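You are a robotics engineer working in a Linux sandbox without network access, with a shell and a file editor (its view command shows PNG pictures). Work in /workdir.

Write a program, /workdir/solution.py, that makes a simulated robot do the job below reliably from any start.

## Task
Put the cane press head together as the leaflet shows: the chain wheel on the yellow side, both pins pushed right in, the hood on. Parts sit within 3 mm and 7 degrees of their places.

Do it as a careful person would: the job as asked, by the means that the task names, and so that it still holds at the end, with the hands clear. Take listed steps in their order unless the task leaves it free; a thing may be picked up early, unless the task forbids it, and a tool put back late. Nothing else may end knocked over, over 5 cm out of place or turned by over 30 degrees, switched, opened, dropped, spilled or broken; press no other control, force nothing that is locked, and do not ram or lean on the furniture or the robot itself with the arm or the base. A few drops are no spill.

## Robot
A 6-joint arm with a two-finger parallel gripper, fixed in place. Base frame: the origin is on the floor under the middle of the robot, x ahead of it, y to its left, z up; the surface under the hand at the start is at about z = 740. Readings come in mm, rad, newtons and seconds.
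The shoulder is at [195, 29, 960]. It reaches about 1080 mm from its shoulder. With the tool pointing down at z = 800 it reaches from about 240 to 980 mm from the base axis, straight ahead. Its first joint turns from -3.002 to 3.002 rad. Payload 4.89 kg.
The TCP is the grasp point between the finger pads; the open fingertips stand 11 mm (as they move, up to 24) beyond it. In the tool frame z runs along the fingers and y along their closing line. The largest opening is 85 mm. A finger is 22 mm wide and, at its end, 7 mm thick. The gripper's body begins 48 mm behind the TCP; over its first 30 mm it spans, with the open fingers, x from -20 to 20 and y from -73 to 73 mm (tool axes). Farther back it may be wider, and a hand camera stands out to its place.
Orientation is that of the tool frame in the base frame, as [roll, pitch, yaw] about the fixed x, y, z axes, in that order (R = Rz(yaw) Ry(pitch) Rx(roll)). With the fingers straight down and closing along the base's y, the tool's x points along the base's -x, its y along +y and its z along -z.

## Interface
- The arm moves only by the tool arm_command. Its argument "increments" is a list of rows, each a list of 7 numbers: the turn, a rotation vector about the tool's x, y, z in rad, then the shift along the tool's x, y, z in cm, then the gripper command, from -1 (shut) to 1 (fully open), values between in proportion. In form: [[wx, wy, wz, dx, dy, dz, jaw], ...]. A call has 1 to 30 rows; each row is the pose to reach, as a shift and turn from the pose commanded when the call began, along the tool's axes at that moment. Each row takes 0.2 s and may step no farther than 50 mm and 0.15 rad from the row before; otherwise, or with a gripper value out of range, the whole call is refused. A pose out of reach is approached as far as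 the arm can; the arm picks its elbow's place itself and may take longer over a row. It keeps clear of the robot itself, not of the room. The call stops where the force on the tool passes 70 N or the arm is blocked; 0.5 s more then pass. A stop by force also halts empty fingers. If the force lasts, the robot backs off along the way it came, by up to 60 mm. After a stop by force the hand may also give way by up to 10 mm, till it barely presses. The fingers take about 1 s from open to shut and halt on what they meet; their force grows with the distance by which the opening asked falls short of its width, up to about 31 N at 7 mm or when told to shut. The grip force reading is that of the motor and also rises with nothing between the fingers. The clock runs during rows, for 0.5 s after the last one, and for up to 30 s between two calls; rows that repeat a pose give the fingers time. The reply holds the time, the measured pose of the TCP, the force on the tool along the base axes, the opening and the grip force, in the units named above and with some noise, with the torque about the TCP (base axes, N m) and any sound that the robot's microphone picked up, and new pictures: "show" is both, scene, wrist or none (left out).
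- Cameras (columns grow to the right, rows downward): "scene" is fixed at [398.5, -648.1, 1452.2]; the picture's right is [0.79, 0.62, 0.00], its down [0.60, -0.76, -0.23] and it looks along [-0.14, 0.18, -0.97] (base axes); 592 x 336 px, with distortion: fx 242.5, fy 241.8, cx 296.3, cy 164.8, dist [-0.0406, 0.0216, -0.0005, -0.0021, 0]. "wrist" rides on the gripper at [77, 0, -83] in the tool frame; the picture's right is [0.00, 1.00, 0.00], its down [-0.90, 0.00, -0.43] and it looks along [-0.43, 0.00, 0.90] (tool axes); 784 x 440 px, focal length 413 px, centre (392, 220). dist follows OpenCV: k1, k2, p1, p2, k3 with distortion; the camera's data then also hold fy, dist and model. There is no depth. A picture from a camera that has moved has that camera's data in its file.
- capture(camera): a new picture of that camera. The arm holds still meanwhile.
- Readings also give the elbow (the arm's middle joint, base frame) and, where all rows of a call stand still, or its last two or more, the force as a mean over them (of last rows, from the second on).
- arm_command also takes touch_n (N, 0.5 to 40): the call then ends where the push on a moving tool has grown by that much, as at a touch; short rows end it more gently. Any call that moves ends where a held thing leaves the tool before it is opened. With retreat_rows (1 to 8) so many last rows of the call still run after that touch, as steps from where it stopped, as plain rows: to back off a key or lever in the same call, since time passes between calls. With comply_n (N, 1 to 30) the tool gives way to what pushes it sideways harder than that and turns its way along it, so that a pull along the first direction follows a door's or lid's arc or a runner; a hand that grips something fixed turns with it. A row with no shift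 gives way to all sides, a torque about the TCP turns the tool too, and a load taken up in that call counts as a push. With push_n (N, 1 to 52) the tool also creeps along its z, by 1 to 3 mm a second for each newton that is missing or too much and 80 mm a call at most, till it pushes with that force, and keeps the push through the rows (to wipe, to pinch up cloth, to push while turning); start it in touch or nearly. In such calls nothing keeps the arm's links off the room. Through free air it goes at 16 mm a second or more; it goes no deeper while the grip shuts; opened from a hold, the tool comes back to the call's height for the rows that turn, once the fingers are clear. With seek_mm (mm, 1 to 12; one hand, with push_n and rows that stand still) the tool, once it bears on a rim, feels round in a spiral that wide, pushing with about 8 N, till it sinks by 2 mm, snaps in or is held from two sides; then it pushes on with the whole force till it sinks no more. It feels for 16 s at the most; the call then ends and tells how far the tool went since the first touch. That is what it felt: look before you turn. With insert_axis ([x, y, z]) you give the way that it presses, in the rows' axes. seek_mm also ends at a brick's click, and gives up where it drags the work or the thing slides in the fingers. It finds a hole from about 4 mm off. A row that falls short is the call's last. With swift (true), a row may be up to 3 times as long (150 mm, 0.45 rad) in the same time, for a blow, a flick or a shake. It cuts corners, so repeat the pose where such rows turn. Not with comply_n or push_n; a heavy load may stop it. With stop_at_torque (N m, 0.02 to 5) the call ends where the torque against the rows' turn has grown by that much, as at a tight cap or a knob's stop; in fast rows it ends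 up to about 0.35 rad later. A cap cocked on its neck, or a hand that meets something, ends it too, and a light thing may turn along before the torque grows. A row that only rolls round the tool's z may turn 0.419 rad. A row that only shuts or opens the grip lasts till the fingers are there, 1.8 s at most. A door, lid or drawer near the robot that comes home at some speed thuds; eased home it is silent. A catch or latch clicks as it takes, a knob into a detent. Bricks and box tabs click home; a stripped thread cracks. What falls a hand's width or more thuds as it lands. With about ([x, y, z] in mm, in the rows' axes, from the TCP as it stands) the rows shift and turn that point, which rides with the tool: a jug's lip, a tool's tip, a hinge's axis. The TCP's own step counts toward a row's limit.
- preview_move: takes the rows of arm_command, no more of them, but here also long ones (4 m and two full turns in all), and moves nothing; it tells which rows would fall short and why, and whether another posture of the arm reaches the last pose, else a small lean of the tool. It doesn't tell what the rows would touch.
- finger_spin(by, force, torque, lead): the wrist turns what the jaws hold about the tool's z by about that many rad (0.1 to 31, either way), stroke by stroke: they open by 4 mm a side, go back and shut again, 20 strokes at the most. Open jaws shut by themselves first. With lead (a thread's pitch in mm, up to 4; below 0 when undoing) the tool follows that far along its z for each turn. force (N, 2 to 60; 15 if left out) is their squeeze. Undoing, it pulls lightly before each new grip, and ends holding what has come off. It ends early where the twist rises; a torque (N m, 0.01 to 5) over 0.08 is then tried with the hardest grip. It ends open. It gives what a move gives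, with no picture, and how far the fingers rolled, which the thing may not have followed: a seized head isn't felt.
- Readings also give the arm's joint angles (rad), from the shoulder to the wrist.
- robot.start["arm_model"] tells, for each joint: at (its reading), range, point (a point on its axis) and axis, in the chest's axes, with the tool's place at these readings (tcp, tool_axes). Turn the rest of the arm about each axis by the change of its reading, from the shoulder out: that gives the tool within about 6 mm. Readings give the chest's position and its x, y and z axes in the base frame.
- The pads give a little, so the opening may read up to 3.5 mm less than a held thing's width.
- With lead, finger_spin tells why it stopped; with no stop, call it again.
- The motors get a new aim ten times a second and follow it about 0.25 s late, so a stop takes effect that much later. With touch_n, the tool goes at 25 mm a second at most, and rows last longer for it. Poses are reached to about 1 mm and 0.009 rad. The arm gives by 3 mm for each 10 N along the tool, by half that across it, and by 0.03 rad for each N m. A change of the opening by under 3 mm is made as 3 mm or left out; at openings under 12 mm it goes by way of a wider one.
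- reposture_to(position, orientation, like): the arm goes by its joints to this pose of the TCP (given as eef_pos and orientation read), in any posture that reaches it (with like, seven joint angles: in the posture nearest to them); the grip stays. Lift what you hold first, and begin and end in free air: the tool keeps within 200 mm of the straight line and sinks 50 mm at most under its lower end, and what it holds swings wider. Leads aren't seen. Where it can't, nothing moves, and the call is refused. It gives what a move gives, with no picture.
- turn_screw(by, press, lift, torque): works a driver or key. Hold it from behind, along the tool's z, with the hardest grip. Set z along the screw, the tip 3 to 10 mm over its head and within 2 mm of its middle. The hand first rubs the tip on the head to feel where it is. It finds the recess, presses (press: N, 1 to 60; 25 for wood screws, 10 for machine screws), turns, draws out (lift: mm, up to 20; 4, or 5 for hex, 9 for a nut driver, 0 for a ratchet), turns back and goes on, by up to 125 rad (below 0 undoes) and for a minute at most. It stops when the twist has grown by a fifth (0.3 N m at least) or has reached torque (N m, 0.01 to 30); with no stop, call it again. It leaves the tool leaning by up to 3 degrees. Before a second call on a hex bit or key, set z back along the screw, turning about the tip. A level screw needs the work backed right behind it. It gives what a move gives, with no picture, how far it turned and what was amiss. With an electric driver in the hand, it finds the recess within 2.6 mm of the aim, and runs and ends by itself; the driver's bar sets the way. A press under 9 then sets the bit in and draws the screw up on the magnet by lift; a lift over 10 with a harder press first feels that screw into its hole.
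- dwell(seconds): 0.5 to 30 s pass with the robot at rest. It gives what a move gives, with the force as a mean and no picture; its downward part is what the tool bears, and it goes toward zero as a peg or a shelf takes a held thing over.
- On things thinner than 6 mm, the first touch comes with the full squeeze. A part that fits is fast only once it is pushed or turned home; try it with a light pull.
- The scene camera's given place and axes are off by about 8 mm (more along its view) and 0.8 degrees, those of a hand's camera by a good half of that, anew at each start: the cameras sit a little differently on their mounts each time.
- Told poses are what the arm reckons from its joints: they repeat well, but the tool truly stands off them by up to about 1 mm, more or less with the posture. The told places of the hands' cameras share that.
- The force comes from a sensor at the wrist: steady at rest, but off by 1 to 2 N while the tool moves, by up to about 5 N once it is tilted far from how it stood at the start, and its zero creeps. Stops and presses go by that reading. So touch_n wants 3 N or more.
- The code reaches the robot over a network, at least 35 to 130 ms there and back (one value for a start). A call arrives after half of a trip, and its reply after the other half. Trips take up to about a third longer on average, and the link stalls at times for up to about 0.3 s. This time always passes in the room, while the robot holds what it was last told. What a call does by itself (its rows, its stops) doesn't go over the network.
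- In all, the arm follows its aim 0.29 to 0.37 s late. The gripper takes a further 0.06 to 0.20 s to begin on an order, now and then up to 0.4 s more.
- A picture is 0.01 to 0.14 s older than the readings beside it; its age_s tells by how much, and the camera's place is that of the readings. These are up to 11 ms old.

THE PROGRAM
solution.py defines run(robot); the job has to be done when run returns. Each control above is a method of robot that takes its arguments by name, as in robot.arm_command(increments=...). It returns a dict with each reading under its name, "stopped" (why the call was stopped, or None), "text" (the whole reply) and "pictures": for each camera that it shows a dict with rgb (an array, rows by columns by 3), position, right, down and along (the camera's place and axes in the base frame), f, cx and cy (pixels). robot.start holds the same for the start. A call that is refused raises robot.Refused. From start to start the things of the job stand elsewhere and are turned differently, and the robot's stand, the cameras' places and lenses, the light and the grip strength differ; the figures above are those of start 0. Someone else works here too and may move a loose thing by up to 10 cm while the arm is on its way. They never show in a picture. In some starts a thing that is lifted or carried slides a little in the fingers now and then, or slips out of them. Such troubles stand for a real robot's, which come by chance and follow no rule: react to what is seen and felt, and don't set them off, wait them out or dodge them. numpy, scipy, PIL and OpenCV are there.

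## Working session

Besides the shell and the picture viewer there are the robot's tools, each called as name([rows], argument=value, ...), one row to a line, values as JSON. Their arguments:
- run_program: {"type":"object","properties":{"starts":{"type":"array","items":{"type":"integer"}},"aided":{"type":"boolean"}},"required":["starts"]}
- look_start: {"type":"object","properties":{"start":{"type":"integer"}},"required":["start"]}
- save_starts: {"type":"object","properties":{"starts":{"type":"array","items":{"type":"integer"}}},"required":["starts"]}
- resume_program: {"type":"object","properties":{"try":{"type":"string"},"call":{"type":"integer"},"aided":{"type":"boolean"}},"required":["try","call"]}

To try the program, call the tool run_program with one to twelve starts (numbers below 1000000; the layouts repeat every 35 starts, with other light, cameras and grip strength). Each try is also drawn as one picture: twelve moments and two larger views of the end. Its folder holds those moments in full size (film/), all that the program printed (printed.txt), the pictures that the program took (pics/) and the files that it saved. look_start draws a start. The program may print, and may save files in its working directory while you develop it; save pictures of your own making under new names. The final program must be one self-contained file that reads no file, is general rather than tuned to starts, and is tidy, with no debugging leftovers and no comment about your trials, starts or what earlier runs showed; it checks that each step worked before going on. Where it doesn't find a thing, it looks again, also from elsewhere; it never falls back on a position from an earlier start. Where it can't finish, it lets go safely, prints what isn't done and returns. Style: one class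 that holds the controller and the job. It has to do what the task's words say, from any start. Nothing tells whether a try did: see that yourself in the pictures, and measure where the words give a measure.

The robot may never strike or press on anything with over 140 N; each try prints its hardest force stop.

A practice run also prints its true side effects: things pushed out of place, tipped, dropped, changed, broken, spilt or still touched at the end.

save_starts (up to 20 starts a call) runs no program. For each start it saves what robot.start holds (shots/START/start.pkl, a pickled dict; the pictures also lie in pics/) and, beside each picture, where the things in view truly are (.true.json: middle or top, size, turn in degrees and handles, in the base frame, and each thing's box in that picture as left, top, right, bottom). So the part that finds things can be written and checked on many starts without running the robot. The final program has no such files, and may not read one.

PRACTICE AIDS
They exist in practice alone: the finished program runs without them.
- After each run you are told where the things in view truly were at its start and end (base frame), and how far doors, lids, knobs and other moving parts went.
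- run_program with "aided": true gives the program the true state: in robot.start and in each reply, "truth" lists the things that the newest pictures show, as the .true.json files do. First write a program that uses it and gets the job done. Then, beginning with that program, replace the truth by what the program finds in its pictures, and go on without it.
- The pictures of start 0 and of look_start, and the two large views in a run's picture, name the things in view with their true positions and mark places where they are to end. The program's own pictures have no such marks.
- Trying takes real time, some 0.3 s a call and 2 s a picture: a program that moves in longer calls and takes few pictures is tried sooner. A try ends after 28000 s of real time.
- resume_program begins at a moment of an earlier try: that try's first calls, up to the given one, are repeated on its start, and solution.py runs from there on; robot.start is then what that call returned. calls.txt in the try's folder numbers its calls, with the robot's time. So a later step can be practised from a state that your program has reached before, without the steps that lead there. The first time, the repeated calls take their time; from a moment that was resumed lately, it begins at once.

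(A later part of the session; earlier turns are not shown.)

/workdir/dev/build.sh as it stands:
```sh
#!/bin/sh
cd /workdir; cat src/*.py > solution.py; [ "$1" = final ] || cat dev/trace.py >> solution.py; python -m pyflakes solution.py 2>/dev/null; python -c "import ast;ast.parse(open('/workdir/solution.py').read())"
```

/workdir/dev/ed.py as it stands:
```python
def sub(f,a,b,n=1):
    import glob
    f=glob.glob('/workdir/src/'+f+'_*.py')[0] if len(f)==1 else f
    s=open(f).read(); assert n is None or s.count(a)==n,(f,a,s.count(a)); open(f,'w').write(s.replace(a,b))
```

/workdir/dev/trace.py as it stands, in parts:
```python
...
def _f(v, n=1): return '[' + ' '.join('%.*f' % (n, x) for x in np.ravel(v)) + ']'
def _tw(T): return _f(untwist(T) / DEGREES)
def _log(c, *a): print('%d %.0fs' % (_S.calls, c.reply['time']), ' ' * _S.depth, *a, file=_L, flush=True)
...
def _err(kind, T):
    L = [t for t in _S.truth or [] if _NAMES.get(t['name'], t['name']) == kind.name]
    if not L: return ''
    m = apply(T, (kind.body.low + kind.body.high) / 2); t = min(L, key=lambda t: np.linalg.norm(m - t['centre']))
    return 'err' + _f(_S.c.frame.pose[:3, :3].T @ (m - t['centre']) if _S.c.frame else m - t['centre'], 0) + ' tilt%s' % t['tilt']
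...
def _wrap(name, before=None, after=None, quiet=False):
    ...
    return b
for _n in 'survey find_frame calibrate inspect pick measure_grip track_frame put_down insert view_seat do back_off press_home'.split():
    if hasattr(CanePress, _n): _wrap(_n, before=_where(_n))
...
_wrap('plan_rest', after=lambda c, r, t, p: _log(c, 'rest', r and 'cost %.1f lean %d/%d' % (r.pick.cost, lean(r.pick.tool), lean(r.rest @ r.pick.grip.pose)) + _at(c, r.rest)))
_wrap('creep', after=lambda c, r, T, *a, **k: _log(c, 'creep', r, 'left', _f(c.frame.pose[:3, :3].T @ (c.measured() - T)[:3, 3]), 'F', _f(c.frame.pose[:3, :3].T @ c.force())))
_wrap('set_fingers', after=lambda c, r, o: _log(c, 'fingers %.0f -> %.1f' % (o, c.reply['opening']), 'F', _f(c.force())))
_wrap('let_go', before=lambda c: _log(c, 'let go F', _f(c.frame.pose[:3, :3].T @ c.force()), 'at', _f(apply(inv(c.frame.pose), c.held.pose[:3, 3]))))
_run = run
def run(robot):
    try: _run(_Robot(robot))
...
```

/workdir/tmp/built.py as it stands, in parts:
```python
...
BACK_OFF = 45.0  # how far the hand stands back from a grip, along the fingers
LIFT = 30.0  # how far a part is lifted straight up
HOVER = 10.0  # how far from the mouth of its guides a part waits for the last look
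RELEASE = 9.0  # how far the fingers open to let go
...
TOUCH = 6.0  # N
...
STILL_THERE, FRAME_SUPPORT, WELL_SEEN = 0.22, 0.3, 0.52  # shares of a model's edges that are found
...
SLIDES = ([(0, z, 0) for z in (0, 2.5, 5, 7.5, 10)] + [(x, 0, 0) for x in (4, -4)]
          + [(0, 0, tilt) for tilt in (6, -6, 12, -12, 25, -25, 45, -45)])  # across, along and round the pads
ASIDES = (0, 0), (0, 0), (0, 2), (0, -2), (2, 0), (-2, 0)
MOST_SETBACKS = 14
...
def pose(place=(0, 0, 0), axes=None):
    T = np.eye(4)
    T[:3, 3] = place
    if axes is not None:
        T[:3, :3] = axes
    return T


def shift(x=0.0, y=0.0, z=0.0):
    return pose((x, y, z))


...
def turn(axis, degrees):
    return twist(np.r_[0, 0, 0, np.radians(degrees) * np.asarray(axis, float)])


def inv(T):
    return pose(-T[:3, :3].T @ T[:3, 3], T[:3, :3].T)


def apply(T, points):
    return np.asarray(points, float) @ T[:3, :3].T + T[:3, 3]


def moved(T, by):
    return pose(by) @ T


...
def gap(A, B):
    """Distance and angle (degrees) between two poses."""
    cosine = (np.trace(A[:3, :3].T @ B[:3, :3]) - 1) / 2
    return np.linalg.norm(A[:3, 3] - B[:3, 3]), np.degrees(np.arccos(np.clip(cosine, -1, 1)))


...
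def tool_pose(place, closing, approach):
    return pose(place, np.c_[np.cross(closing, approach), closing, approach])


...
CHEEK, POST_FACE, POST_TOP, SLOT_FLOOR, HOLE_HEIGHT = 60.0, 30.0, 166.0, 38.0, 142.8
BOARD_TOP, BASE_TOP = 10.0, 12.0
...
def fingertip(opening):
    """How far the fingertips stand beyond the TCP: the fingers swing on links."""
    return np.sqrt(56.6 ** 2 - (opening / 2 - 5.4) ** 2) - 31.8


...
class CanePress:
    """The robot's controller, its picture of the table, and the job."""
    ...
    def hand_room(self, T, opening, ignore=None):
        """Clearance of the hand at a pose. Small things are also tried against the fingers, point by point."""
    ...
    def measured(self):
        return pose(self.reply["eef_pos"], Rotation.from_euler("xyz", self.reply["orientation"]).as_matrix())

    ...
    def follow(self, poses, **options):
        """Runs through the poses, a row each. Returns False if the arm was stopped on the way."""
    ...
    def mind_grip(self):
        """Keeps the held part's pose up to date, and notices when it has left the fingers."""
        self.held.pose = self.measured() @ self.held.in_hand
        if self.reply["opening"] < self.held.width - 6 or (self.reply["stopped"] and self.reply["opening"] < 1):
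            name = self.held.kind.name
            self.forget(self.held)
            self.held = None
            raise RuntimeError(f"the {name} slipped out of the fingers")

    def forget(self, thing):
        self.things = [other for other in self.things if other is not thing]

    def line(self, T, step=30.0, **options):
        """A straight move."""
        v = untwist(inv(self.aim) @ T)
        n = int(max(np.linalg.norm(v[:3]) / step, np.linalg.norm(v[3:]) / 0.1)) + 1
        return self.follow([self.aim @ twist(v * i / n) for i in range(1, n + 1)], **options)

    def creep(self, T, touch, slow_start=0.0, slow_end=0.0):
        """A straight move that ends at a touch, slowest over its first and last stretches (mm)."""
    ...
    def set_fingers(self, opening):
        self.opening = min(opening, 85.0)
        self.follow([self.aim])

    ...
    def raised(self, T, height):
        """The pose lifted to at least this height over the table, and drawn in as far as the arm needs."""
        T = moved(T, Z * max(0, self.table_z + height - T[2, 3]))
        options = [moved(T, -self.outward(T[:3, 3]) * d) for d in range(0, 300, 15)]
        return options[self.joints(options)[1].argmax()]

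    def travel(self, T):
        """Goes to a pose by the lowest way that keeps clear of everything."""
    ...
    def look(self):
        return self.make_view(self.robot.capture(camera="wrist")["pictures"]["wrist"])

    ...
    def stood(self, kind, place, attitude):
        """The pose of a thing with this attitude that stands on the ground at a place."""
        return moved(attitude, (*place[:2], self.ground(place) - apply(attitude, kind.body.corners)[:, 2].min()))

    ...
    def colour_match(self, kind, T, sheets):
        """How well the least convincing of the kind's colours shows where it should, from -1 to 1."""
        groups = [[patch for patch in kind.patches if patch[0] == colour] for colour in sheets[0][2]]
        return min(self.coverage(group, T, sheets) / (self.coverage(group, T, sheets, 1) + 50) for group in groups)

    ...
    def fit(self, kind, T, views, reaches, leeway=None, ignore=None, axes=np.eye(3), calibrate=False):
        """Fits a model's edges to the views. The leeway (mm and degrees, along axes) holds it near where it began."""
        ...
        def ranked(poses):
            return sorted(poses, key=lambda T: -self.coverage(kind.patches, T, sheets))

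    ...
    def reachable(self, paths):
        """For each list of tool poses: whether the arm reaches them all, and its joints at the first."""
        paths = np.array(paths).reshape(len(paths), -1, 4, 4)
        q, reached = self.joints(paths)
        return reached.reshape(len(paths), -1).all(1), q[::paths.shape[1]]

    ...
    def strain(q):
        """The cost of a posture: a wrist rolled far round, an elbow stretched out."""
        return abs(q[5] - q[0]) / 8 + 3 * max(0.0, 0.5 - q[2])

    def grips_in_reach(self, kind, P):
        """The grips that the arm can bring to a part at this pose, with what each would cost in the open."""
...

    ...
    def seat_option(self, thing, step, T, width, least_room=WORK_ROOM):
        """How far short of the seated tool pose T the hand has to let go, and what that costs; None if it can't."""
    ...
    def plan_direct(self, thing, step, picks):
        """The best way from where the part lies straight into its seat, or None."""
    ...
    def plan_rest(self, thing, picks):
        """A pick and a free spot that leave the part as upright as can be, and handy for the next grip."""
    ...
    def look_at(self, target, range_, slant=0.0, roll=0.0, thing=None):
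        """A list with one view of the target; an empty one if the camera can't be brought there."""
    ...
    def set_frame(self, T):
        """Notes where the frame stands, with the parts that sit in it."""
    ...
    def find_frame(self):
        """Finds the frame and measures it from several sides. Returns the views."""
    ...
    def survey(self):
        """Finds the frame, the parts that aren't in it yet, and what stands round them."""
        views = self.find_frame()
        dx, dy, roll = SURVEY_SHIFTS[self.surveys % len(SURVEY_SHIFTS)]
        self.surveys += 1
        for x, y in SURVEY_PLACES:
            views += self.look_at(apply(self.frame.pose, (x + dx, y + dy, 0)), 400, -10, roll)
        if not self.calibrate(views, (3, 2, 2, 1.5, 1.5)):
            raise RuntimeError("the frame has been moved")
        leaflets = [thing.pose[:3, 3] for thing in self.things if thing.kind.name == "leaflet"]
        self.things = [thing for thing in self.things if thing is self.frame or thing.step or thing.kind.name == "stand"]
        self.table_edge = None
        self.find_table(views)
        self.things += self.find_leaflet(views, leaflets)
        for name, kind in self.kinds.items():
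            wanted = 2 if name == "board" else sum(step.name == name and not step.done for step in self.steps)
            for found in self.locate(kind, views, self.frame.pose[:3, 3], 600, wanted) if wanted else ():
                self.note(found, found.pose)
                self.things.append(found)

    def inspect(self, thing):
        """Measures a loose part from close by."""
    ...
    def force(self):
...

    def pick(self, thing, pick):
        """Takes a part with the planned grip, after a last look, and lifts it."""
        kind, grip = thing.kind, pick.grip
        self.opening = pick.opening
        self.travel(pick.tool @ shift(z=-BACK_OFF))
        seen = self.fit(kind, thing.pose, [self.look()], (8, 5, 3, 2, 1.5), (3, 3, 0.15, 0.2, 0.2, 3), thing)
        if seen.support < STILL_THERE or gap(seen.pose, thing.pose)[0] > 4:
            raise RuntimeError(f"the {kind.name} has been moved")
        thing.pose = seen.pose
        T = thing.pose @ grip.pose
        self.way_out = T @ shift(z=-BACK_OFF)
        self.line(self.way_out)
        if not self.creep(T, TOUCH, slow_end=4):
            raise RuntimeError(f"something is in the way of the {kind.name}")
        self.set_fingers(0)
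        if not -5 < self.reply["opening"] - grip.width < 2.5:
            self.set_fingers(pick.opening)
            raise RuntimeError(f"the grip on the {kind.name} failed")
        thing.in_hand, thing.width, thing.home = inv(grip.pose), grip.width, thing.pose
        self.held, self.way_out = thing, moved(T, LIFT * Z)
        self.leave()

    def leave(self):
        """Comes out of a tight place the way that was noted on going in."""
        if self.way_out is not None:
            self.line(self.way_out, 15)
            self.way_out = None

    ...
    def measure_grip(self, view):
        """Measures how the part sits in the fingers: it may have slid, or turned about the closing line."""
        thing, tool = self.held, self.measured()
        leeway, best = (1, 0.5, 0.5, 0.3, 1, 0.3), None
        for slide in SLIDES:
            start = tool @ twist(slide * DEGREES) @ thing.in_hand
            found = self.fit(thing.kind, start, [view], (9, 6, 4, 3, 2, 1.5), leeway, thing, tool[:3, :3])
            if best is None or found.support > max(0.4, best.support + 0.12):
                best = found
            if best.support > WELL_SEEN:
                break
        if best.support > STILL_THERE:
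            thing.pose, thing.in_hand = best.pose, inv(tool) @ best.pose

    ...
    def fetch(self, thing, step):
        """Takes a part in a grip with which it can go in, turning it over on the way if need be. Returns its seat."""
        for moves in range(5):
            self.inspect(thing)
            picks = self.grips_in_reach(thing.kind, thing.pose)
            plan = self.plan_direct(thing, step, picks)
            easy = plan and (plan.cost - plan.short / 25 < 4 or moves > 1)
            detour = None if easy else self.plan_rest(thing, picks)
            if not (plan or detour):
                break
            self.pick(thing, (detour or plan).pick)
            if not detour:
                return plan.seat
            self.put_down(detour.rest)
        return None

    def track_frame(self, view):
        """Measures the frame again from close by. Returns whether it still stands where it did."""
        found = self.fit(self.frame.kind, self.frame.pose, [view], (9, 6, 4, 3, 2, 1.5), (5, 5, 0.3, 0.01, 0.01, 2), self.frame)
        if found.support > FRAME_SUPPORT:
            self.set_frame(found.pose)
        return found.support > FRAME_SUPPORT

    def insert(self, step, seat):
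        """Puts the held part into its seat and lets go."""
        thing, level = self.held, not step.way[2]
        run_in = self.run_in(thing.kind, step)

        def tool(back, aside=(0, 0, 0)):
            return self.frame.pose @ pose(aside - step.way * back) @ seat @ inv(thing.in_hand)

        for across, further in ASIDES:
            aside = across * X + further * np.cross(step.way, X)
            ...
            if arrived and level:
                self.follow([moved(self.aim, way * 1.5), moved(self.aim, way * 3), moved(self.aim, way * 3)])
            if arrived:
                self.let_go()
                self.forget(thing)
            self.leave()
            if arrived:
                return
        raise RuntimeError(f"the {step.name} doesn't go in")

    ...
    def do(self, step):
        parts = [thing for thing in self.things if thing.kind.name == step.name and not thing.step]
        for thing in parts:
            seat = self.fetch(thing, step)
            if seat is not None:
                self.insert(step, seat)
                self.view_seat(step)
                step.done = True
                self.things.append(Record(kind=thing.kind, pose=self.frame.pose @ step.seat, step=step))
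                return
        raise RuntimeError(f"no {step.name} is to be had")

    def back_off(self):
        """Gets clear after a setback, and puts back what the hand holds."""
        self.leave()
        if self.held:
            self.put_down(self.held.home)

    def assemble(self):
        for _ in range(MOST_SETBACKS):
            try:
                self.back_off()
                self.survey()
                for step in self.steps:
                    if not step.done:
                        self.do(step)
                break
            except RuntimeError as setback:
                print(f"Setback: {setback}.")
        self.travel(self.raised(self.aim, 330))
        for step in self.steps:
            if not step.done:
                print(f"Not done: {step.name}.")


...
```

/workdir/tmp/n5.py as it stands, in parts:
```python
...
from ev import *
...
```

View /workdir/tmp/o.png

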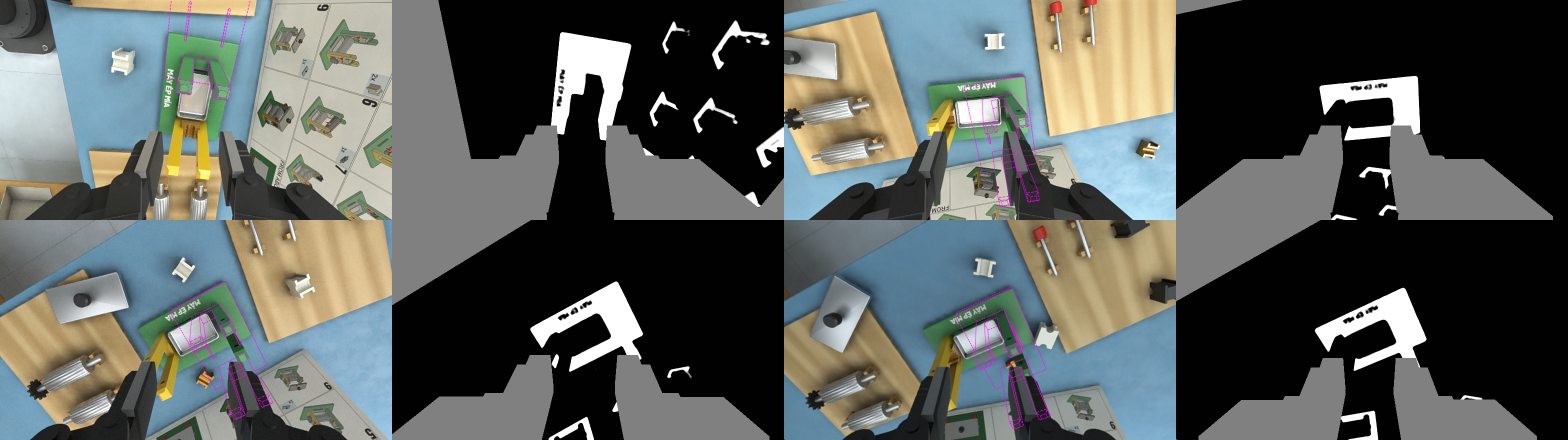

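```bash
cd /workdir && PYTHONPATH=dev python - <<'EOF'
from ed import sub
sub('e','''        starts = ranked(moved(self.stood(kind, place, A), Z * lift) for A in attitudes for lift in kind.lifts)
''','''        starts = ranked(moved(self.stood(kind, place, A), offset) for A in attitudes for offset in kind.offsets)
''')
sub('b','lifts=(0,), ','offsets=[0 * Z], ')
sub('b','lifts=(0, 8)','offsets=[0 * Z, 8 * Z]')
sub('b','lifts=(0, 9)','offsets=[0 * Z, 9 * Z]')
sub('b','paint, 5, deck=BASE_TOP)','paint, 5, deck=BASE_TOP, offsets=np.mgrid[-45:46:45, -45:46:45, 0:1].reshape(3, -1).T)')
sub('b','''    may lie; lifts: how high a stand may hold it; spins: whether it is round about x; slide: how far it may
    run down its guides when let go; deck: the height of its top, if parts may lie on it.''','''    may lie; offsets: how far it may be from the ground under its blob; spins: whether it is round about x;
    slide: how far it may run down its guides when let go; deck: the height of its top, if parts may lie on it.''')
EOF
cat > src/h_job.py <<'EOF'

    # -------------------------------------------------------------------------------------- handling

    def pick(self, thing, pick):
        """Takes a part with the planned grip, after a last look, and lifts it."""
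        kind, grip = thing.kind, pick.grip
        self.opening = pick.opening
        self.travel(pick.tool @ shift(z=-BACK_OFF))
        seen = self.fit(kind, thing.pose, [self.look()], (8, 5, 3, 2, 1.5), (3, 3, 0.15, 0.2, 0.2, 3), thing)
        if seen.support < STILL_THERE or gap(seen.pose, thing.pose)[0] > 4:
            raise RuntimeError(f"the {kind.name} has been moved")
        thing.pose = seen.pose
        T = thing.pose @ grip.pose
        self.way_out = T @ shift(z=-BACK_OFF)
        self.line(self.way_out)
        if not self.creep(T, TOUCH, slow_end=4):
            raise RuntimeError(f"something is in the way of the {kind.name}")
        self.set_fingers(0)
        if not -5 < self.reply["opening"] - grip.width < 2.5:
            self.set_fingers(pick.opening)
            raise RuntimeError(f"the grip on the {kind.name} failed")
        thing.grip, thing.in_hand, thing.home = grip, inv(grip.pose), thing.pose
        self.held, self.way_out = thing, moved(T, LIFT * Z)
        self.leave()

    def leave(self):
        """Comes out of a tight place the way that was noted on going in."""
        if self.way_out is not None:
            self.line(self.way_out, 15)
            self.way_out = None

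    def let_go(self):
        thing, self.held = self.held, None
        self.set_fingers(max(thing.grip.width + RELEASE, 13))

    def measure_grip(self, view):
        """Measures how the part sits in the fingers: it may have slid, or turned about the closing line."""
        thing, tool = self.held, self.measured()
        leeway, best = (1, 0.5, 0.5, 0.3, 1, 0.3), None
        for x, z, tilt in SLIDES:
            start = tool @ shift(x, 0, z) @ turn(Y, tilt) @ thing.in_hand
            found = self.fit(thing.kind, start, [view], (9, 6, 4, 3, 2, 1.5), leeway, thing, tool[:3, :3])
            if best is None or found.support > max(0.45, best.support + 0.1):
                best = found
            if best.support > 0.66:
                break
        thing.pose, thing.in_hand = best.pose, inv(tool) @ best.pose
        if best.support < STILL_THERE:
            raise RuntimeError(f"the {thing.kind.name} has shifted in the fingers")

    def put_down(self, P):
        """Sets the held part down at a pose, by touch, with the hand turned as it was when it took the part."""
        thing = self.held
        T = P @ thing.grip.pose
        sag = apply(P, thing.kind.body.corners)[:, 2].min() - apply(T @ thing.in_hand, thing.kind.body.corners)[:, 2].min()
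        self.travel(moved(T, (LIFT + max(0, sag)) * Z))
        self.way_out = self.aim
        self.creep(moved(T, -5 * Z), TOUCH, slow_end=15)
        self.let_go()
        self.way_out = self.aim @ shift(z=-BACK_OFF)
        self.leave()

    def fetch(self, thing, step):
        """Takes a part in a grip with which it can go in, turning it over on the way if need be. Returns its seat."""
        for moves in range(5):
            self.inspect(thing)
            picks = self.grips_in_reach(thing.kind, thing.pose)
            plan = self.plan_direct(thing, step, picks)
            easy = plan and (plan.cost - plan.short / 25 < 4 or moves > 1)
            detour = None if easy else self.plan_rest(thing, picks)
            if not (plan or detour):
                break
            self.pick(thing, (detour or plan).pick)
            if not detour:
                return plan.seat
            self.put_down(detour.rest)
        return None

    def track_frame(self, views):
        """Measures the frame again from close by. Returns whether it still stands where it did."""
        found = self.fit(self.frame.kind, self.frame.pose, views, (9, 6, 4, 3, 2, 1.5), (5, 5, 0.3, 0.01, 0.01, 2), self.frame)
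        if found.support > FRAME_SUPPORT:
            self.set_frame(found.pose)
        return found.support > FRAME_SUPPORT

    def aim_at_seat(self, step, seat):
        """The tool pose, in the frame's axes, that seats the held part, and how far short of it to let go.

        A part that has turned a little in the fingers is carried in as it is, if the hand has no room to set it true.
        """
        thing, aims = self.held, []
        true = seat @ inv(thing.in_hand)
        planned = pose(seat[:3, 3], (seat @ thing.grip.pose)[:3, :3]) @ pose(-thing.in_hand[:3, 3])
        for T, cost in [(true, 0), (planned, 1.5)][:2 if step.way[2] and gap(true, planned)[1] < 5 else 1]:
            option = self.seat_option(thing, step, self.frame.pose @ T, thing.grip.width, 0.5)
            aims += [(cost + option.cost, T, option.short)] if option else []
        if not aims:
            raise RuntimeError(f"the {step.name} sits askew in the fingers")
        return min(aims, key=lambda aim: aim[0])[1:]

    def insert(self, step, seat):
        """Puts the held part into its seat and lets go."""
        thing, level = self.held, not step.way[2]
        run_in, seated = self.run_in(thing.kind, step), seat @ thing.grip.pose

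        def tool(back, aside=(0, 0, 0)):
            return self.frame.pose @ pose(aside - step.way * back) @ seated

        for across, further in ASIDES:
            aside = across * X + further * np.cross(step.way, X)
            self.travel(tool(-45, 58 * Z) if level else tool(run_in + HOVER))
            view = self.look()
            if not self.track_frame([view]):
                self.find_frame()
                continue
            self.measure_grip(view)
            seated, short = self.aim_at_seat(step, seat)
            if level:
                self.line(tool(run_in + HOVER, 58 * Z))
                self.line(tool(run_in + HOVER, aside), 20)
            self.line(tool(run_in, aside))
            way = self.frame.pose[:3, :3] @ step.way
            self.way_out = tool(run_in + HOVER, aside)
            self.creep(tool(short or -4, aside), TOUCH * (2 if level else 1.3), 18, 0 if short else 10)
            arrived = (tool(short) - self.measured())[:3, 3] @ way < 2.5
            if arrived and level:
                self.follow([moved(self.aim, way * 1.5), moved(self.aim, way * 3), moved(self.aim, way * 3)])
            if arrived:
                self.let_go()
                self.forget(thing)
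            self.leave()
            if arrived:
                return
        raise RuntimeError(f"the {step.name} doesn't go in")

    def press_home(self, step, P):
        """Pushes a part that stands at P, short of its seat, on along its guides with the shut fingers."""
        kind, F = self.kinds[step.name], self.frame.pose
        way, seat = F[:3, :3] @ step.way, F @ step.seat
        rear = seat[:3, 3] + way * (apply(step.seat, kind.body.corners) - step.seat[:3, 3]).dot(step.way).min()
        tips = shift(z=-fingertip(0)) if step.way[2] else shift(z=5 - fingertip(0))
        ends = [pose(rear - 11 * way * (not step.way[2]), (F @ tool_pose(rear, side, -Z))[:3, :3]) @ tips for side in (X, -X)]
        back = (seat - P)[:3, 3] @ way + 12
        starts = [moved(T, -way * (back if not step.way[2] else max(back, POST_TOP + 15 - (rear - F[:3, 3])[2]))) for T in ends]
        reached, q = self.reachable([[start, end] for start, end in zip(starts, ends)])
        if not reached.any():
            return
        k = np.argmin(np.where(reached, [self.strain(joints) for joints in q], np.inf))
        depths = [moved(ends[k], -way * d) for d in np.arange(back - 12, -3, -1.0)]
        clear = list(itertools.takewhile(lambda T: self.hand_room(T, 0) > 1, depths))
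        if clear:
            self.set_fingers(0)
            self.travel(starts[k])
            self.way_out = starts[k]
            self.creep(clear[-1], 4 * TOUCH, slow_end=6)
            self.leave()

    # ------------------------------------------------------------------------------------------- job

    def view_seat(self, step):
        """Looks at a step's seat from both sides. Returns the pose of the part that shows in its guides, or None."""
        kind, place, views = self.kinds[step.name], apply(self.frame.pose, step.seat[:3, 3]), []
        for slant, roll in ((12, 50), (12, -50), (30, 0), (-10, 0)):
            views += self.look_at(place, 270, slant, roll) if len(views) < 2 else []
        if not self.track_frame(views):
            raise RuntimeError("the frame has been moved")
        sheets, best = self.sheets(kind, views), None
        for back in np.arange(0, self.run_in(kind, step), 5):
            found = self.fit(kind, self.frame.pose @ pose(-back * step.way) @ step.seat, views, (6, 4, 3, 2, 1.5), (2, 2, 3, 3, 3, 3))
            found.merit = found.support + 0.15 * self.colour_match(kind, found.pose, sheets)
            if found.merit > max(WELL_SEEN + 0.05 * bool(back), best.merit + 0.05 if best else 0):
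                best = found
            if best and best.merit > 0.75:
                break
        return best and best.pose

    def check(self, step):
        """Sees whether the step's part sits in its seat, pressing it home if need be, and notes the step as done."""
        kind = self.kinds[step.name]
        for pressed in range(3):
            P = self.view_seat(step)
            if P is None:
                return False
            seat = self.frame.pose @ step.seat
            off, degrees = gap(seat, P)
            proud = (seat - P)[:3, 3] @ self.frame.pose[:3, :3] @ step.way
            if off < 2.8 and degrees < 6:
                step.done = True
                self.things.append(Record(kind=kind, pose=seat, step=step))
                return True
            if proud > 2 and (kind.slide or not step.way[2]) and pressed < 2:
                self.press_home(step, P)
            else:
                self.things.insert(0, Record(kind=kind, pose=P, step=None))
                return False

    def do(self, step):
        if step.begun and self.check(step):
            return
        for thing in [thing for thing in self.things if thing.kind.name == step.name and not thing.step]:
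            seat = self.fetch(thing, step)
            if seat is not None:
                step.begun = True
                self.insert(step, seat)
                if self.check(step):
                    return
                raise RuntimeError(f"the {step.name} isn't in its seat")
        raise RuntimeError(f"no {step.name} is to be had")

    def back_off(self):
        """Gets clear after a setback, and puts back what the hand holds."""
        self.leave()
        if self.held:
            self.put_down(self.held.home)

    def withdraw(self):
        """Sets down what the hand still holds, on whatever lies below it, and lifts the hand clear."""
        if self.held:
            self.creep(moved(self.aim, Z * (self.table_z - self.aim[2, 3])), TOUCH)
            self.let_go()
        self.line(self.raised(self.aim, 330))

    def work(self):
        self.back_off()
        self.survey()
        for step in self.steps:
            if not step.done:
                self.do(step)

    def succeeds(self, action):
        try:
            action()
        except (RuntimeError, self.robot.Refused) as setback:
            print(f"Setback: {setback}.")
            return False
        return True

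    def assemble(self):
        if not any(self.succeeds(self.work) for _ in range(MOST_SETBACKS)):
            self.succeeds(self.back_off)
        if not self.succeeds(self.withdraw):
            self.succeeds(self.withdraw)
        missing = [step.name for step in self.steps if not step.done]
        print(f"Not done: {', '.join(missing)}." if missing else "The press head is assembled.")


def run(robot):
    CanePress(robot).assemble()
EOF
PYTHONPATH=dev python - <<'EOF'
from ed import sub
sub('d','self.held.width - 6','self.held.grip.width - 6')
sub('dev/trace.py',"c.force()","np.array(c.reply['force'])",None)
sub('dev/trace.py',"view_seat do back_off press_home","view_seat do back_off press_home check withdraw")
sub('dev/trace.py',"_run = run\n","""_wrap('view_seat', after=lambda c, r, s: _log(c, 'seat', r is not None and _tw(inv(c.frame.pose @ s.seat) @ r)))
_wrap('measure_grip', after=lambda c, r, v: _log(c, 'in hand', _tw(c.held.in_hand @ c.held.grip.pose), 'by origin', _f((c.held.in_hand - inv(c.held.grip.pose))[:3, 3]), _err(c.held.kind, c.held.pose)))
_run = run
""")
EOF
export OMP_NUM_THREADS=1 OPENBLAS_NUM_THREADS=1; python tmp/n5.py; dev/build.sh
```

```text
7 2/1: 0.53 0.67 [3. 0.] | 10/4: 0.41 0.72 [2. 0.] | 141/1: 0.34 0.25 [0. 0.] | 147/1: 0.38 0.42 [1. 0.] | 149/1: 0.30 0.01 [1. 0.] | 157/4: 0.43 0.25 [0. 0.]
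10 2/1: 0.32 0.69 [4. 1.] | 10/4: 0.31 0.75 [4. 1.] | 55/1: 0.44 0.65 [0. 0.] | 57/1: 0.52 0.67 [1. 0.] | 65/4: 0.54 0.70 [0. 0.] | 78/1: 0.43 0.66 [0. 0.] | 80/1: 0.52 0.67 [1. 0.] | 88/4: 0.54 0.71 [0. 0.] | 101/1: 0.45 0.66 [0. 0.] | 103/1: 0.52 0.67 [1. 0.] | 111/4: 0.53 0.71 [0. 0.]
5 2/1: 0.48 0.65 [4. 0.] | 10/4: 0.29 0.60 [4. 0.] | 69/1: 0.42 0.56 [0. 0.] | 71/1: 0.24 0.00 [1. 0.] | 81/4: 0.55 0.59 [0. 0.] | 92/1: 0.43 0.59 [0. 0.] | 94/1: 0.24 0.00 [1. 0.] | 104/4: 0.55 0.60 [0. 0.] | 115/1: 0.44 0.59 [0. 0.] | 117/1: 0.25 0.00 [1. 0.] | 127/4: 0.55 0.57 [0. 0.]
3 2/1: 0.43 0.70 [8. 0.] | 10/4: 0.25 0.66 [8. 0.] | 69/1: 0.44 0.55 [1. 0.] | 73/1: 0.16 0.13 [5. 1.] | 81/4: 0.54 0.62 [0. 0.] | 92/1: 0.43 0.53 [1. 0.] | 96/1: 0.16 0.12 [6. 0.] | 104/4: 0.55 0.63 [0. 0.] | 115/1: 0.47 0.58 [1. 0.] | 119/1: 0.15 0.15 [5. 1.] | 127/4: 0.55 0.64 [0. 0.]
1 2/1: 0.56 0.68 [3. 0.] | 10/4: 0.40 0.74 [3. 0.]
```

```bash
cd /workdir && PYTHONPATH=dev python - <<'EOF'
from ed import sub
sub('e','''        scale = max(1.0, min(''','''        starts += [ignore.pose] if ignore else []
        scale = max(1.0, min(''')
sub('h','''    def pick(self, thing, pick):
''','''    def lift_at(self, kind, P):
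        """How far a part rises straight up from a pose: right out of the frame, if it lies between the posts."""
        points = apply(inv(self.frame.pose) @ P, kind.skin)
        inside = (np.abs(points[:, :2]) < (CHEEK + 10, POST_FACE)).all(1).any()
        return max(LIFT, (POST_TOP + HOVER - points[:, 2].min()) * inside)

    def pick(self, thing, pick):
''')
sub('h','self.held, self.way_out = thing, moved(T, LIFT * Z)','self.held, self.way_out = thing, moved(T, self.lift_at(kind, thing.pose) * Z)')
sub('h','self.travel(moved(T, (LIFT + max(0, sag)) * Z))','self.travel(moved(T, (self.lift_at(thing.kind, P) + max(0, sag)) * Z))')
EOF
dev/build.sh
```

```text
(no output)
```

run_program(starts=[3,5,7,10,2,11,12,13], aided=true)

```text
start 3: the program ran to its end; ended at 1308 s after 600 calls; force stops 0; side effects: none; picture: runs/013_start3/film.png
truly, at the start (base frame, mm): cane press frame middle [830.0, -370.0, 823.0], turned -90.0 degrees; bronze bearing middle [927.0, -329.0, 751.0], turned 13.0 degrees; bronze bearing middle [706.0, -372.0, 751.0], turned -105.0 degrees; nylon bearing middle [886.0, -247.0, 758.0], turned -87.0 degrees; nylon bearing middle [711.0, -303.0, 761.0], turned 145.0 degrees; cap bearing middle [890.0, -25.0, 768.0], turned -98.0 degrees; cap bearing middle [753.0, -63.0, 768.0], turned -174.0 degrees; juice pan middle [755.0, 62.0, 755.0], turned 11.0 degrees; locking pin middle [732.0, -137.0, 769.0], turned -87.0 degrees; locking pin middle [735.0, -197.0, 769.0], turned -87.0 degrees; drive roller middle [804.0, -676.0, 778.0], turned -1.0 degrees; plain roller middle [892.0, -674.0, 778.0], turned -1.0 degrees; roller hood middle [674.0, -596.0, 769.0], turned -60.0 degrees
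truly, at the end (base frame, mm): cane press frame middle [830.0, -370.0, 823.0], turned -90.0 degrees; bronze bearing middle [830.0, -311.0, 789.0], turned -90.0 degrees; nylon bearing middle [831.0, -310.0, 821.0], turned -90.0 degrees; cap bearing middle [830.0, -310.0, 860.0], turned -90.0 degrees; locking pin middle [825.0, -309.0, 882.0], turned -90.0 degrees; roller hood middle [829.0, -370.0, 917.0], turned -90.0 degrees
Setback: the nylon bearing slipped out of the fingers.
Setback: the frame has been moved.
Setback: the frame can't be found.
Setback: the frame can't be found.
Setback: the frame can't be found.
Setback: the frame can't be found.
Setback: the frame can't be found.
Setback: the frame can't be found.
Setback: the frame can't be found.
Setback: the frame can't be found.
Setback: the frame can't be found.
Setback: the frame can't be found.
Setback: the frame can't be found.
Setback: the frame can't be found.
Not done: hood.
cpu 130 calls 600

start 5: the program ran to its end; ended at 1426 s after 677 calls; force stops 0; side effects: none; picture: runs/013_start5/film.png
truly, at the start (base frame, mm): cane press frame middle [525.0, -682.0, 823.0], turned -140.0 degrees; bronze bearing middle [879.0, -548.0, 751.0], turned -157.0 degrees; bronze bearing middle [758.0, -336.0, 751.0], turned -139.0 degrees; nylon bearing middle [472.0, -555.0, 761.0], turned 127.0 degrees; nylon bearing middle [639.0, -286.0, 771.0], turned 39.0 degrees; cap bearing middle [586.0, -294.0, 763.0], turned -5.0 degrees; cap bearing middle [477.0, -418.0, 763.0], turned -156.0 degrees; juice pan middle [731.0, -530.0, 760.0], turned 21.0 degrees; locking pin middle [595.0, -428.0, 769.0], turned -134.0 degrees; locking pin middle [553.0, -472.0, 769.0], turned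 -134.0 degrees; drive roller middle [283.0, -840.0, 778.0], turned -44.0 degrees; plain roller middle [348.0, -900.0, 778.0], turned -44.0 degrees; roller hood middle [179.0, -787.0, 769.0], turned -153.0 degrees
truly, at the end (base frame, mm): cane press frame middle [525.0, -682.0, 823.0], turned -140.0 degrees; nylon bearing middle [571.0, -643.0, 821.0], turned 40.0 degrees; cap bearing middle [571.0, -643.0, 860.0], turned -140.0 degrees; juice pan middle [523.0, -683.0, 763.0], turned 40.0 degrees; locking pin middle [567.0, -640.0, 882.0], turned -140.0 degrees; drive roller middle [523.0, -684.0, 799.0], turned -50.0 degrees; plain roller middle [525.0, -682.0, 841.0], turned 130.0 degrees; roller hood middle [524.0, -682.0, 917.0], turned -140.0 degrees
Setback: the frame has been moved.
Setback: the frame can't be found.
Setback: the frame can't be found.
Setback: the frame can't be found.
Setback: the frame can't be found.
Setback: the frame can't be found.
Setback: the frame can't be found.
Setback: the frame can't be found.
Setback: the frame can't be found.
Setback: the frame can't be found.
Setback: the frame can't be found.
Setback: the frame can't be found.
Setback: the frame can't be found.
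Setback: the frame can't be found.
Not done: hood.
cpu 151 calls 677

start 7: the program ran to its end; ended at 968 s after 453 calls; force stops 0; side effects: none; picture: runs/013_start7/film.png
truly, at the start (base frame, mm): cane press frame middle [746.0, 378.0, 823.0], turned -38.0 degrees; bronze bearing middle [564.0, 245.0, 751.0], turned 75.0 degrees; bronze bearing middle [468.0, 630.0, 761.0], turned 69.0 degrees; nylon bearing middle [571.0, 550.0, 771.0], turned -137.0 degrees; nylon bearing middle [415.0, 589.0, 771.0], turned -125.0 degrees; cap bearing middle [348.0, 443.0, 758.0], turned -116.0 degrees; cap bearing middle [616.0, 356.0, 758.0], turned -115.0 degrees; juice pan middle [325.0, 514.0, 760.0], turned -146.0 degrees; locking pin middle [482.0, 450.0, 769.0], turned -48.0 degrees; locking pin middle [522.0, 406.0, 769.0], turned -48.0 degrees; drive roller middle [922.0, 155.0, 778.0], turned 45.0 degrees; plain roller middle [982.0, 219.0, 778.0], turned 45.0 degrees; roller hood middle [817.0, 37.0, 769.0], turned -60.0 degrees; cane bearing board middle [507.0, 519.0, 755.0], turned -48.0 degrees
truly, at the end (base frame, mm): cane press frame middle [746.0, 378.0, 823.0], turned -38.0 degrees; bronze bearing middle [793.0, 341.0, 789.0], turned 143.0 degrees; bronze bearing middle [698.0, 415.0, 789.0], turned 142.0 degrees; nylon bearing middle [698.0, 415.0, 821.0], turned 142.0 degrees; nylon bearing middle [793.0, 341.0, 821.0], turned -38.0 degrees; cap bearing middle [699.0, 415.0, 860.0], turned -38.0 degrees; cap bearing middle [793.0, 340.0, 860.0], turned -38.0 degrees; juice pan middle [745.0, 379.0, 763.0], turned -38.0 degrees; locking pin middle [790.0, 337.0, 882.0], turned -38.0 degrees; locking pin middle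 [696.0, 410.0, 882.0], turned -38.0 degrees; drive roller middle [748.0, 376.0, 799.0], turned 52.0 degrees; plain roller middle [746.0, 378.0, 841.0], turned -128.0 degrees; roller hood middle [746.0, 378.0, 917.0], turned 142.0 degrees; cane press head leaflet middle [925.0, 508.0, 873.0], turned -45.0 degrees; cane roller board middle [911.0, 148.0, 759.0], turned -45.0 degrees; cane bearing board middle [507.0, 519.0, 755.0], turned -48.0 degrees
Setback: the bronze bearing slipped out of the fingers.
Setback: the nylon bearing slipped out of the fingers.
Setback: the nylon bearing slipped out of the fingers.
Setback: the nylon bearing slipped out of the fingers.
The press head is assembled.
cpu 137 calls 453

start 10: the program ran to its end; ended at 631 s after 277 calls; force stops 0; side effects: none; picture: runs/013_start10/film.png
truly, at the start (base frame, mm): cane press frame middle [287.0, -750.0, 823.0], turned -135.0 degrees; bronze bearing middle [461.0, -376.0, 761.0], turned 32.0 degrees; nylon bearing middle [233.0, -640.0, 761.0], turned -19.0 degrees; nylon bearing middle [442.0, -604.0, 771.0], turned 46.0 degrees; cap bearing middle [423.0, -428.0, 768.0], turned -130.0 degrees; cap bearing middle [534.0, -403.0, 758.0], turned 2.0 degrees; juice pan middle [628.0, -537.0, 758.0], turned 135.0 degrees; locking pin middle [376.0, -504.0, 769.0], turned -140.0 degrees; locking pin middle [331.0, -543.0, 769.0], turned -140.0 degrees; drive roller middle [67.0, -901.0, 778.0], turned -46.0 degrees; plain roller middle [130.0, -962.0, 778.0], turned -46.0 degrees; roller hood middle [71.0, -744.0, 769.0], turned -150.0 degrees
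truly, at the end (base frame, mm): cane press frame middle [287.0, -750.0, 823.0], turned -135.0 degrees; bronze bearing middle [328.0, -707.0, 789.0], turned -135.0 degrees; bronze bearing middle [245.0, -793.0, 789.0], turned 46.0 degrees; nylon bearing middle [244.0, -793.0, 821.0], turned -134.0 degrees; nylon bearing middle [329.0, -707.0, 821.0], turned 46.0 degrees; cap bearing middle [329.0, -707.0, 860.0], turned -134.0 degrees; cap bearing middle [244.0, -793.0, 860.0], turned 46.0 degrees; juice pan middle [286.0, -751.0, 763.0], turned -134.0 degrees; locking pin middle [326.0, -703.0, 882.0], turned -135.0 degrees; locking pin middle [241.0, -789.0, 882.0], turned -135.0 degrees; drive roller middle [285.0, -752.0, 799.0], turned -44.0 degrees; plain roller middle [287.0, -750.0, 841.0], turned -44.0 degrees; roller hood middle [286.0, -749.0, 917.0], turned -135.0 degrees; cane press head leaflet middle [461.0, -943.0, 873.0], turned -130.0 degrees; cane roller board middle [60.0, -891.0, 759.0], turned -136.0 degrees; cane bearing board middle [445.0, -531.0, 755.0], turned -140.0 degrees
The press head is assembled.
cpu 68 calls 277

start 2: the program ran to its end; ended at 703 s after 318 calls; force stops 0; side effects: none; picture: runs/013_start2/film.png
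truly, at the start (base frame, mm): cane press frame middle [714.0, -135.0, 823.0], turned -85.0 degrees; bronze bearing middle [891.0, 254.0, 751.0], turned 114.0 degrees; bronze bearing middle [773.0, 336.0, 757.0], turned -144.0 degrees; nylon bearing middle [820.0, 244.0, 771.0], turned 0.0 degrees; nylon bearing middle [777.0, 167.0, 771.0], turned 155.0 degrees; cap bearing middle [748.0, 82.0, 768.0], turned -19.0 degrees; cap bearing middle [625.0, 241.0, 768.0], turned 102.0 degrees; juice pan middle [552.0, 254.0, 760.0], turned 107.0 degrees; locking pin middle [613.0, 148.0, 769.0], turned -86.0 degrees; locking pin middle [617.0, 88.0, 769.0], turned -86.0 degrees; drive roller middle [708.0, -399.0, 778.0], turned -1.0 degrees; plain roller middle [796.0, -398.0, 778.0], turned -1.0 degrees; roller hood middle [580.0, -461.0, 769.0], turned 110.0 degrees; cane bearing board middle [676.0, 187.0, 755.0], turned -86.0 degrees
truly, at the end (base frame, mm): cane press frame middle [714.0, -135.0, 823.0], turned -85.0 degrees; bronze bearing middle [719.0, -194.0, 789.0], turned 94.0 degrees; bronze bearing middle [709.0, -75.0, 789.0], turned -85.0 degrees; nylon bearing middle [709.0, -75.0, 821.0], turned 95.0 degrees; nylon bearing middle [720.0, -195.0, 821.0], turned 94.0 degrees; cap bearing middle [709.0, -75.0, 860.0], turned -85.0 degrees; cap bearing middle [719.0, -194.0, 860.0], turned 95.0 degrees; juice pan middle [714.0, -132.0, 763.0], turned 94.0 degrees; locking pin middle [704.0, -75.0, 882.0], turned -85.0 degrees; locking pin middle [714.0, -194.0, 882.0], turned -85.0 degrees; drive roller middle [714.0, -137.0, 799.0], turned 5.0 degrees; plain roller middle [714.0, -134.0, 841.0], turned -175.0 degrees; roller hood middle [714.0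, -135.0, 917.0], turned 95.0 degrees; cane roller board middle [697.0, -396.0, 759.0], turned -91.0 degrees; cane press head leaflet middle [986.0, -152.0, 873.0], turned -89.0 degrees
Setback: the bronze bearing slipped out of the fingers.
The press head is assembled.
cpu 97 calls 318

start 11: the program ran to its end; ended at 1318 s after 578 calls; force stops 0; side effects: none; picture: runs/013_start11/film.png
truly, at the start (base frame, mm): cane press frame middle [680.0, -70.0, 823.0], turned -90.0 degrees; bronze bearing middle [595.0, 244.0, 761.0], turned 18.0 degrees; bronze bearing middle [487.0, 130.0, 757.0], turned 61.0 degrees; nylon bearing middle [791.0, 389.0, 761.0], turned 28.0 degrees; nylon bearing middle [860.0, 248.0, 761.0], turned 133.0 degrees; cap bearing middle [781.0, -17.0, 758.0], turned -26.0 degrees; cap bearing middle [496.0, 290.0, 768.0], turned 96.0 degrees; juice pan middle [556.0, -54.0, 750.0], turned 128.0 degrees; locking pin middle [581.0, 177.0, 769.0], turned -81.0 degrees; locking pin middle [591.0, 118.0, 769.0], turned -81.0 degrees; plain roller middle [743.0, -339.0, 778.0], turned -2.0 degrees; roller hood middle [525.0, -366.0, 769.0], turned 49.0 degrees; cane bearing board middle [640.0, 221.0, 755.0], turned -81.0 degrees
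truly, at the end (base frame, mm): cane press frame middle [680.0, -70.0, 823.0], turned -90.0 degrees; juice pan middle [679.0, -69.0, 763.0], turned 90.0 degrees; roller hood middle [680.0, -70.0, 917.0], turned 90.0 degrees
Setback: the frame has been moved.
Setback: the frame can't be found.
Setback: the frame can't be found.
Setback: the frame can't be found.
Setback: the frame can't be found.
Setback: the frame can't be found.
Setback: the frame can't be found.
Setback: the frame can't be found.
Setback: the frame can't be found.
Setback: the frame can't be found.
Setback: the frame can't be found.
Setback: the frame can't be found.
Setback: the frame can't be found.
Setback: the frame can't be found.
Not done: hood.
cpu 117 calls 578

start 12: the program ran to its end; ended at 636 s after 289 calls; force stops 0; side effects: none; picture: runs/013_start12/film.png
truly, at the start (base frame, mm): cane press frame middle [705.0, 514.0, 823.0], turned -38.0 degrees; bronze bearing middle [385.0, 498.0, 756.0], turned 124.0 degrees; bronze bearing middle [431.0, 827.0, 761.0], turned 103.0 degrees; nylon bearing middle [465.0, 776.0, 771.0], turned 18.0 degrees; nylon bearing middle [583.0, 669.0, 771.0], turned -68.0 degrees; cap bearing middle [356.0, 819.0, 758.0], turned 141.0 degrees; cap bearing middle [594.0, 783.0, 758.0], turned -117.0 degrees; juice pan middle [290.0, 643.0, 760.0], turned -120.0 degrees; locking pin middle [436.0, 591.0, 769.0], turned -42.0 degrees; locking pin middle [481.0, 551.0, 769.0], turned -42.0 degrees; drive roller middle [862.0, 290.0, 778.0], turned 44.0 degrees; plain roller middle [924.0, 352.0, 778.0], turned 44.0 degrees; roller hood middle [722.0, 197.0, 769.0], turned 122.0 degrees
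truly, at the end (base frame, mm): cane press frame middle [706.0, 514.0, 823.0], turned -38.0 degrees; bronze bearing middle [658.0, 550.0, 789.0], turned 142.0 degrees; bronze bearing middle [754.0, 477.0, 789.0], turned 142.0 degrees; nylon bearing middle [657.0, 550.0, 821.0], turned 142.0 degrees; nylon bearing middle [753.0, 477.0, 821.0], turned -37.0 degrees; cap bearing middle [753.0, 477.0, 860.0], turned 142.0 degrees; cap bearing middle [658.0, 550.0, 860.0], turned -38.0 degrees; juice pan middle [705.0, 514.0, 763.0], turned 143.0 degrees; locking pin middle [655.0, 546.0, 882.0], turned -38.0 degrees; locking pin middle [750.0, 472.0, 882.0], turned -38.0 degrees; drive roller middle [708.0, 512.0, 799.0], turned 52.0 degrees; plain roller middle [705.0, 514.0, 841.0], turned -128.0 degrees; roller hood middle [706.0, 514.0, 917.0], turned -38.0 degrees; cane press head leaflet middle [862.0, 718.0, 873.0], turned -46.0 degrees; cane roller board middle [852.0, 284.0, 759.0], turned -46.0 degrees; cane bearing board middle [453.0, 662.0, 755.0], turned -42.0 degrees
The press head is assembled.
cpu 69 calls 289

start 13: the program ran to its end; ended at 1240 s after 586 calls; force stops 0; side effects: none; picture: runs/013_start13/film.png
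truly, at the start (base frame, mm): cane press frame middle [499.0, -621.0, 823.0], turned -130.0 degrees; bronze bearing middle [513.0, -273.0, 751.0], turned -76.0 degrees; bronze bearing middle [446.0, -499.0, 751.0], turned -156.0 degrees; nylon bearing middle [611.0, -522.0, 753.0], turned 104.0 degrees; nylon bearing middle [727.0, -397.0, 771.0], turned 67.0 degrees; cap bearing middle [787.0, -263.0, 763.0], turned 111.0 degrees; cap bearing middle [700.0, -182.0, 768.0], turned -15.0 degrees; juice pan middle [860.0, -328.0, 757.0], turned -57.0 degrees; locking pin middle [617.0, -324.0, 769.0], turned -139.0 degrees; locking pin middle [572.0, -363.0, 769.0], turned -139.0 degrees; drive roller middle [273.0, -794.0, 778.0], turned -50.0 degrees; plain roller middle [332.0, -860.0, 778.0], turned -50.0 degrees; roller hood middle [209.0, -754.0, 769.0], turned 39.0 degrees
truly, at the end (base frame, mm): cane press frame middle [499.0, -621.0, 823.0], turned -130.0 degrees; nylon bearing middle [537.0, -574.0, 821.0], turned 51.0 degrees; cap bearing middle [538.0, -574.0, 860.0], turned -130.0 degrees; juice pan middle [498.0, -622.0, 763.0], turned 50.0 degrees; drive roller middle [498.0, -622.0, 799.0], turned -39.0 degrees; plain roller middle [499.0, -620.0, 841.0], turned 141.0 degrees; roller hood middle [499.0, -621.0, 917.0], turned 50.0 degrees
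Setback: the frame has been moved.
Setback: the frame can't be found.
Setback: the frame can't be found.
Setback: the frame can't be found.
Setback: the frame can't be found.
Setback: the frame can't be found.
Setback: the frame can't be found.
Setback: the frame can't be found.
Setback: the frame can't be found.
Setback: the frame can't be found.
Setback: row 1 steps farther than a row can; nothing moved.
Setback: row 1 steps farther than a row can; nothing moved.
Setback: the frame can't be found.
Setback: the frame can't be found.
Not done: hood.
cpu 127 calls 584
```

```bash
cd /workdir && for s in 3 7 2; do echo == $s; grep -h -B4 "left the tool" runs/013_start$s/trace.txt | sed -E 's/ +/ /g' | cut -c1-120 | grep -v "creep\|fit"; grep "locate.*\(nylon\|bronze\)" runs/013_start$s/trace.txt | sed -E 's/ +/ /g' | cut -c1-150|head -12; done; echo; grep -h "in hand" runs/013_start*/trace.txt | awk '{gsub(/[][]/," "); m=0; for(i=5;i<=10;i++){a=$i<0?-$i:$i; if(a>m)m=a}; if(m>1.8) print}' | sed -E 's/ +/ /g'; grep -h "RAISE" runs/013_start*/trace.txt | grep -v "frame" | sed -E 's/ +/ /g'; grep -n -B3 -A1 "efused" runs/013_start13/calls.txt | cut -c1-200 | head
```

```text
== 3
150 342s fingers 0 -> 34.0 F [-1.1 1.6 0.6]
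151 343s put_down 
152 STOP stopped in row 22: the held thing left the tool; the command [-0.8 0.6 0.2] open 0.0
26 41s locate nylon bearing 0.76 [-67 -119 21] up[0.00 0.00 -1.00] | 0.63 [-124 56 18] up[-0.98 -0.17 0.13]
26 41s locate bronze bearing 0.64 [-41 97 11] up[-0.01 0.00 1.00] | 0.63 [2 -124 10] up[-0.01 -0.01 1.00]
177 386s locate nylon bearing 0.58 [-441 -15 21] up[0.01 0.00 1.00]
== 7
52 128s pick 
57 139s fingers 0 -> 25.6 F [0.0 0.5 0.6]
58 STOP stopped in row 2: the held thing left the tool; the commande [0.1 0.0 -0.9] open 0.0
--
149 337s pick 
154 350s fingers 0 -> 25.6 F [0.3 0.0 0.1]
155 STOP stopped in row 2: the held thing left the tool; the commande [0.6 0.1 -1.5] open 0.0
--
189 413s fingers 0 -> 25.6 F [0.2 0.7 0.5]
190 414s insert nylon bearing 
191 STOP stopped in row 9: the held thing left the tool; the commande [0.4 0.5 -0.4] open 0.0
--
228 490s fingers 0 -> 25.6 F [1.0 -0.1 0.4]
229 491s insert nylon bearing 
230 STOP stopped in row 6: the held thing left the tool; the commande [0.1 1.2 -0.4] open 0.0
26 43s locate nylon bearing 0.64 [-390 -37 31] up[-0.00 -0.00 -1.00] | 0.62 [-243 28 31] up[0.00 -0.00 1.00]
26 43s locate bronze bearing 0.63 [-61 -217 11] up[-0.01 -0.01 1.00] | 0.62 [-374 28 20] up[0.00 0.01 1.00]
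83 175s locate nylon bearing 0.69 [-243 28 31] up[0.00 0.00 1.00] | 0.62 [-390 -37 31] up[0.00 -0.00 -1.00]
83 175s locate bronze bearing 0.65 [-61 -216 11] up[-0.01 0.00 1.00] | 0.64 [-374 28 21] up[-0.00 -0.01 1.00]
180 384s locate nylon bearing 0.69 [-391 -37 31] up[0.00 -0.01 -1.00] | 0.65 [-238 36 31] up[0.00 -0.00 1.00]
215 450s locate nylon bearing 0.63 [-238 36 31] up[-0.00 -0.00 -1.00] | 0.63 [-290 -55 31] up[0.00 -0.00 -1.00]
254 526s locate nylon bearing 0.64 [-290 -55 31] up[0.00 0.00 -1.00] | 0.61 [-120 -39 13] up[-1.00 -0.01 -0.00]
== 2
56 133s fingers 0 -> 25.6 F [-0.5 -0.3 1.5]
57 134s insert bronze bearing 
58 STOP stopped in row 4: the held thing left the tool; the commande [-0.5 -0.4 -1.1] open 0.0
26 42s locate nylon bearing 0.58 [-295 89 31] up[0.00 -0.00 1.00] | 0.57 [-368 139 31] up[-0.01 0.01 -1.00]
26 42s locate bronze bearing 0.36 [-371 202 22] up[-0.42 -0.90 0.08] | 0.28 [-460 99 23] up[-0.33 0.90 -0.29]
82 172s locate nylon bearing 0.63 [-295 89 31] up[0.00 -0.00 1.00] | 0.59 [-368 139 30] up[-0.00 -0.01 1.00]
82 172s locate bronze bearing 0.31 [-377 204 12] up[0.34 0.94 -0.04] | 0.31 [-461 97 15] up[0.00 0.92 -0.40]

164 380s in hand -0.8 0.3 0.5 0.0 -3.4 -0.4 by origin -1.5 0.3 0.5 err 1 1 -1 tilt90
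203 464s in hand 0.0 1.0 2.8 -0.0 -0.9 0.2 by origin -0.2 1.0 2.8 err 1 1 1 tilt90
38 84s in hand 1.5 0.5 0.2 0.0 -2.0 0.2 by origin 0.8 0.5 -0.2 err 0 -0 0 tilt1
133 297s in hand 1.6 0.9 3.0 -0.0 -2.8 0.1 by origin -0.0 0.9 3.0 err -1 1 0 tilt3
229 512s in hand -2.6 1.1 -0.0 0.1 -0.8 0.1 by origin -3.0 1.1 -0.0 err -1 2 -0 tilt1
38 81s in hand -0.5 0.3 0.5 -0.0 -2.0 0.1 by origin -1.1 0.3 0.1 err -1 -0 -1 tilt0
115 260s in hand 0.8 -0.7 2.8 -0.1 -1.6 0.0 by origin 0.1 -0.7 2.8 err 1 1 -0 tilt2
58 136s RAISE the bronze bearing slipped out of the fingers
152 348s RAISE the nylon bearing slipped out of the fingers
58 140s RAISE the bronze bearing slipped out of the fingers
155 351s RAISE the nylon bearing slipped out of the fingers
191 417s RAISE the nylon bearing slipped out of the fingers
230 492s RAISE the nylon bearing slipped out of the fingers
```

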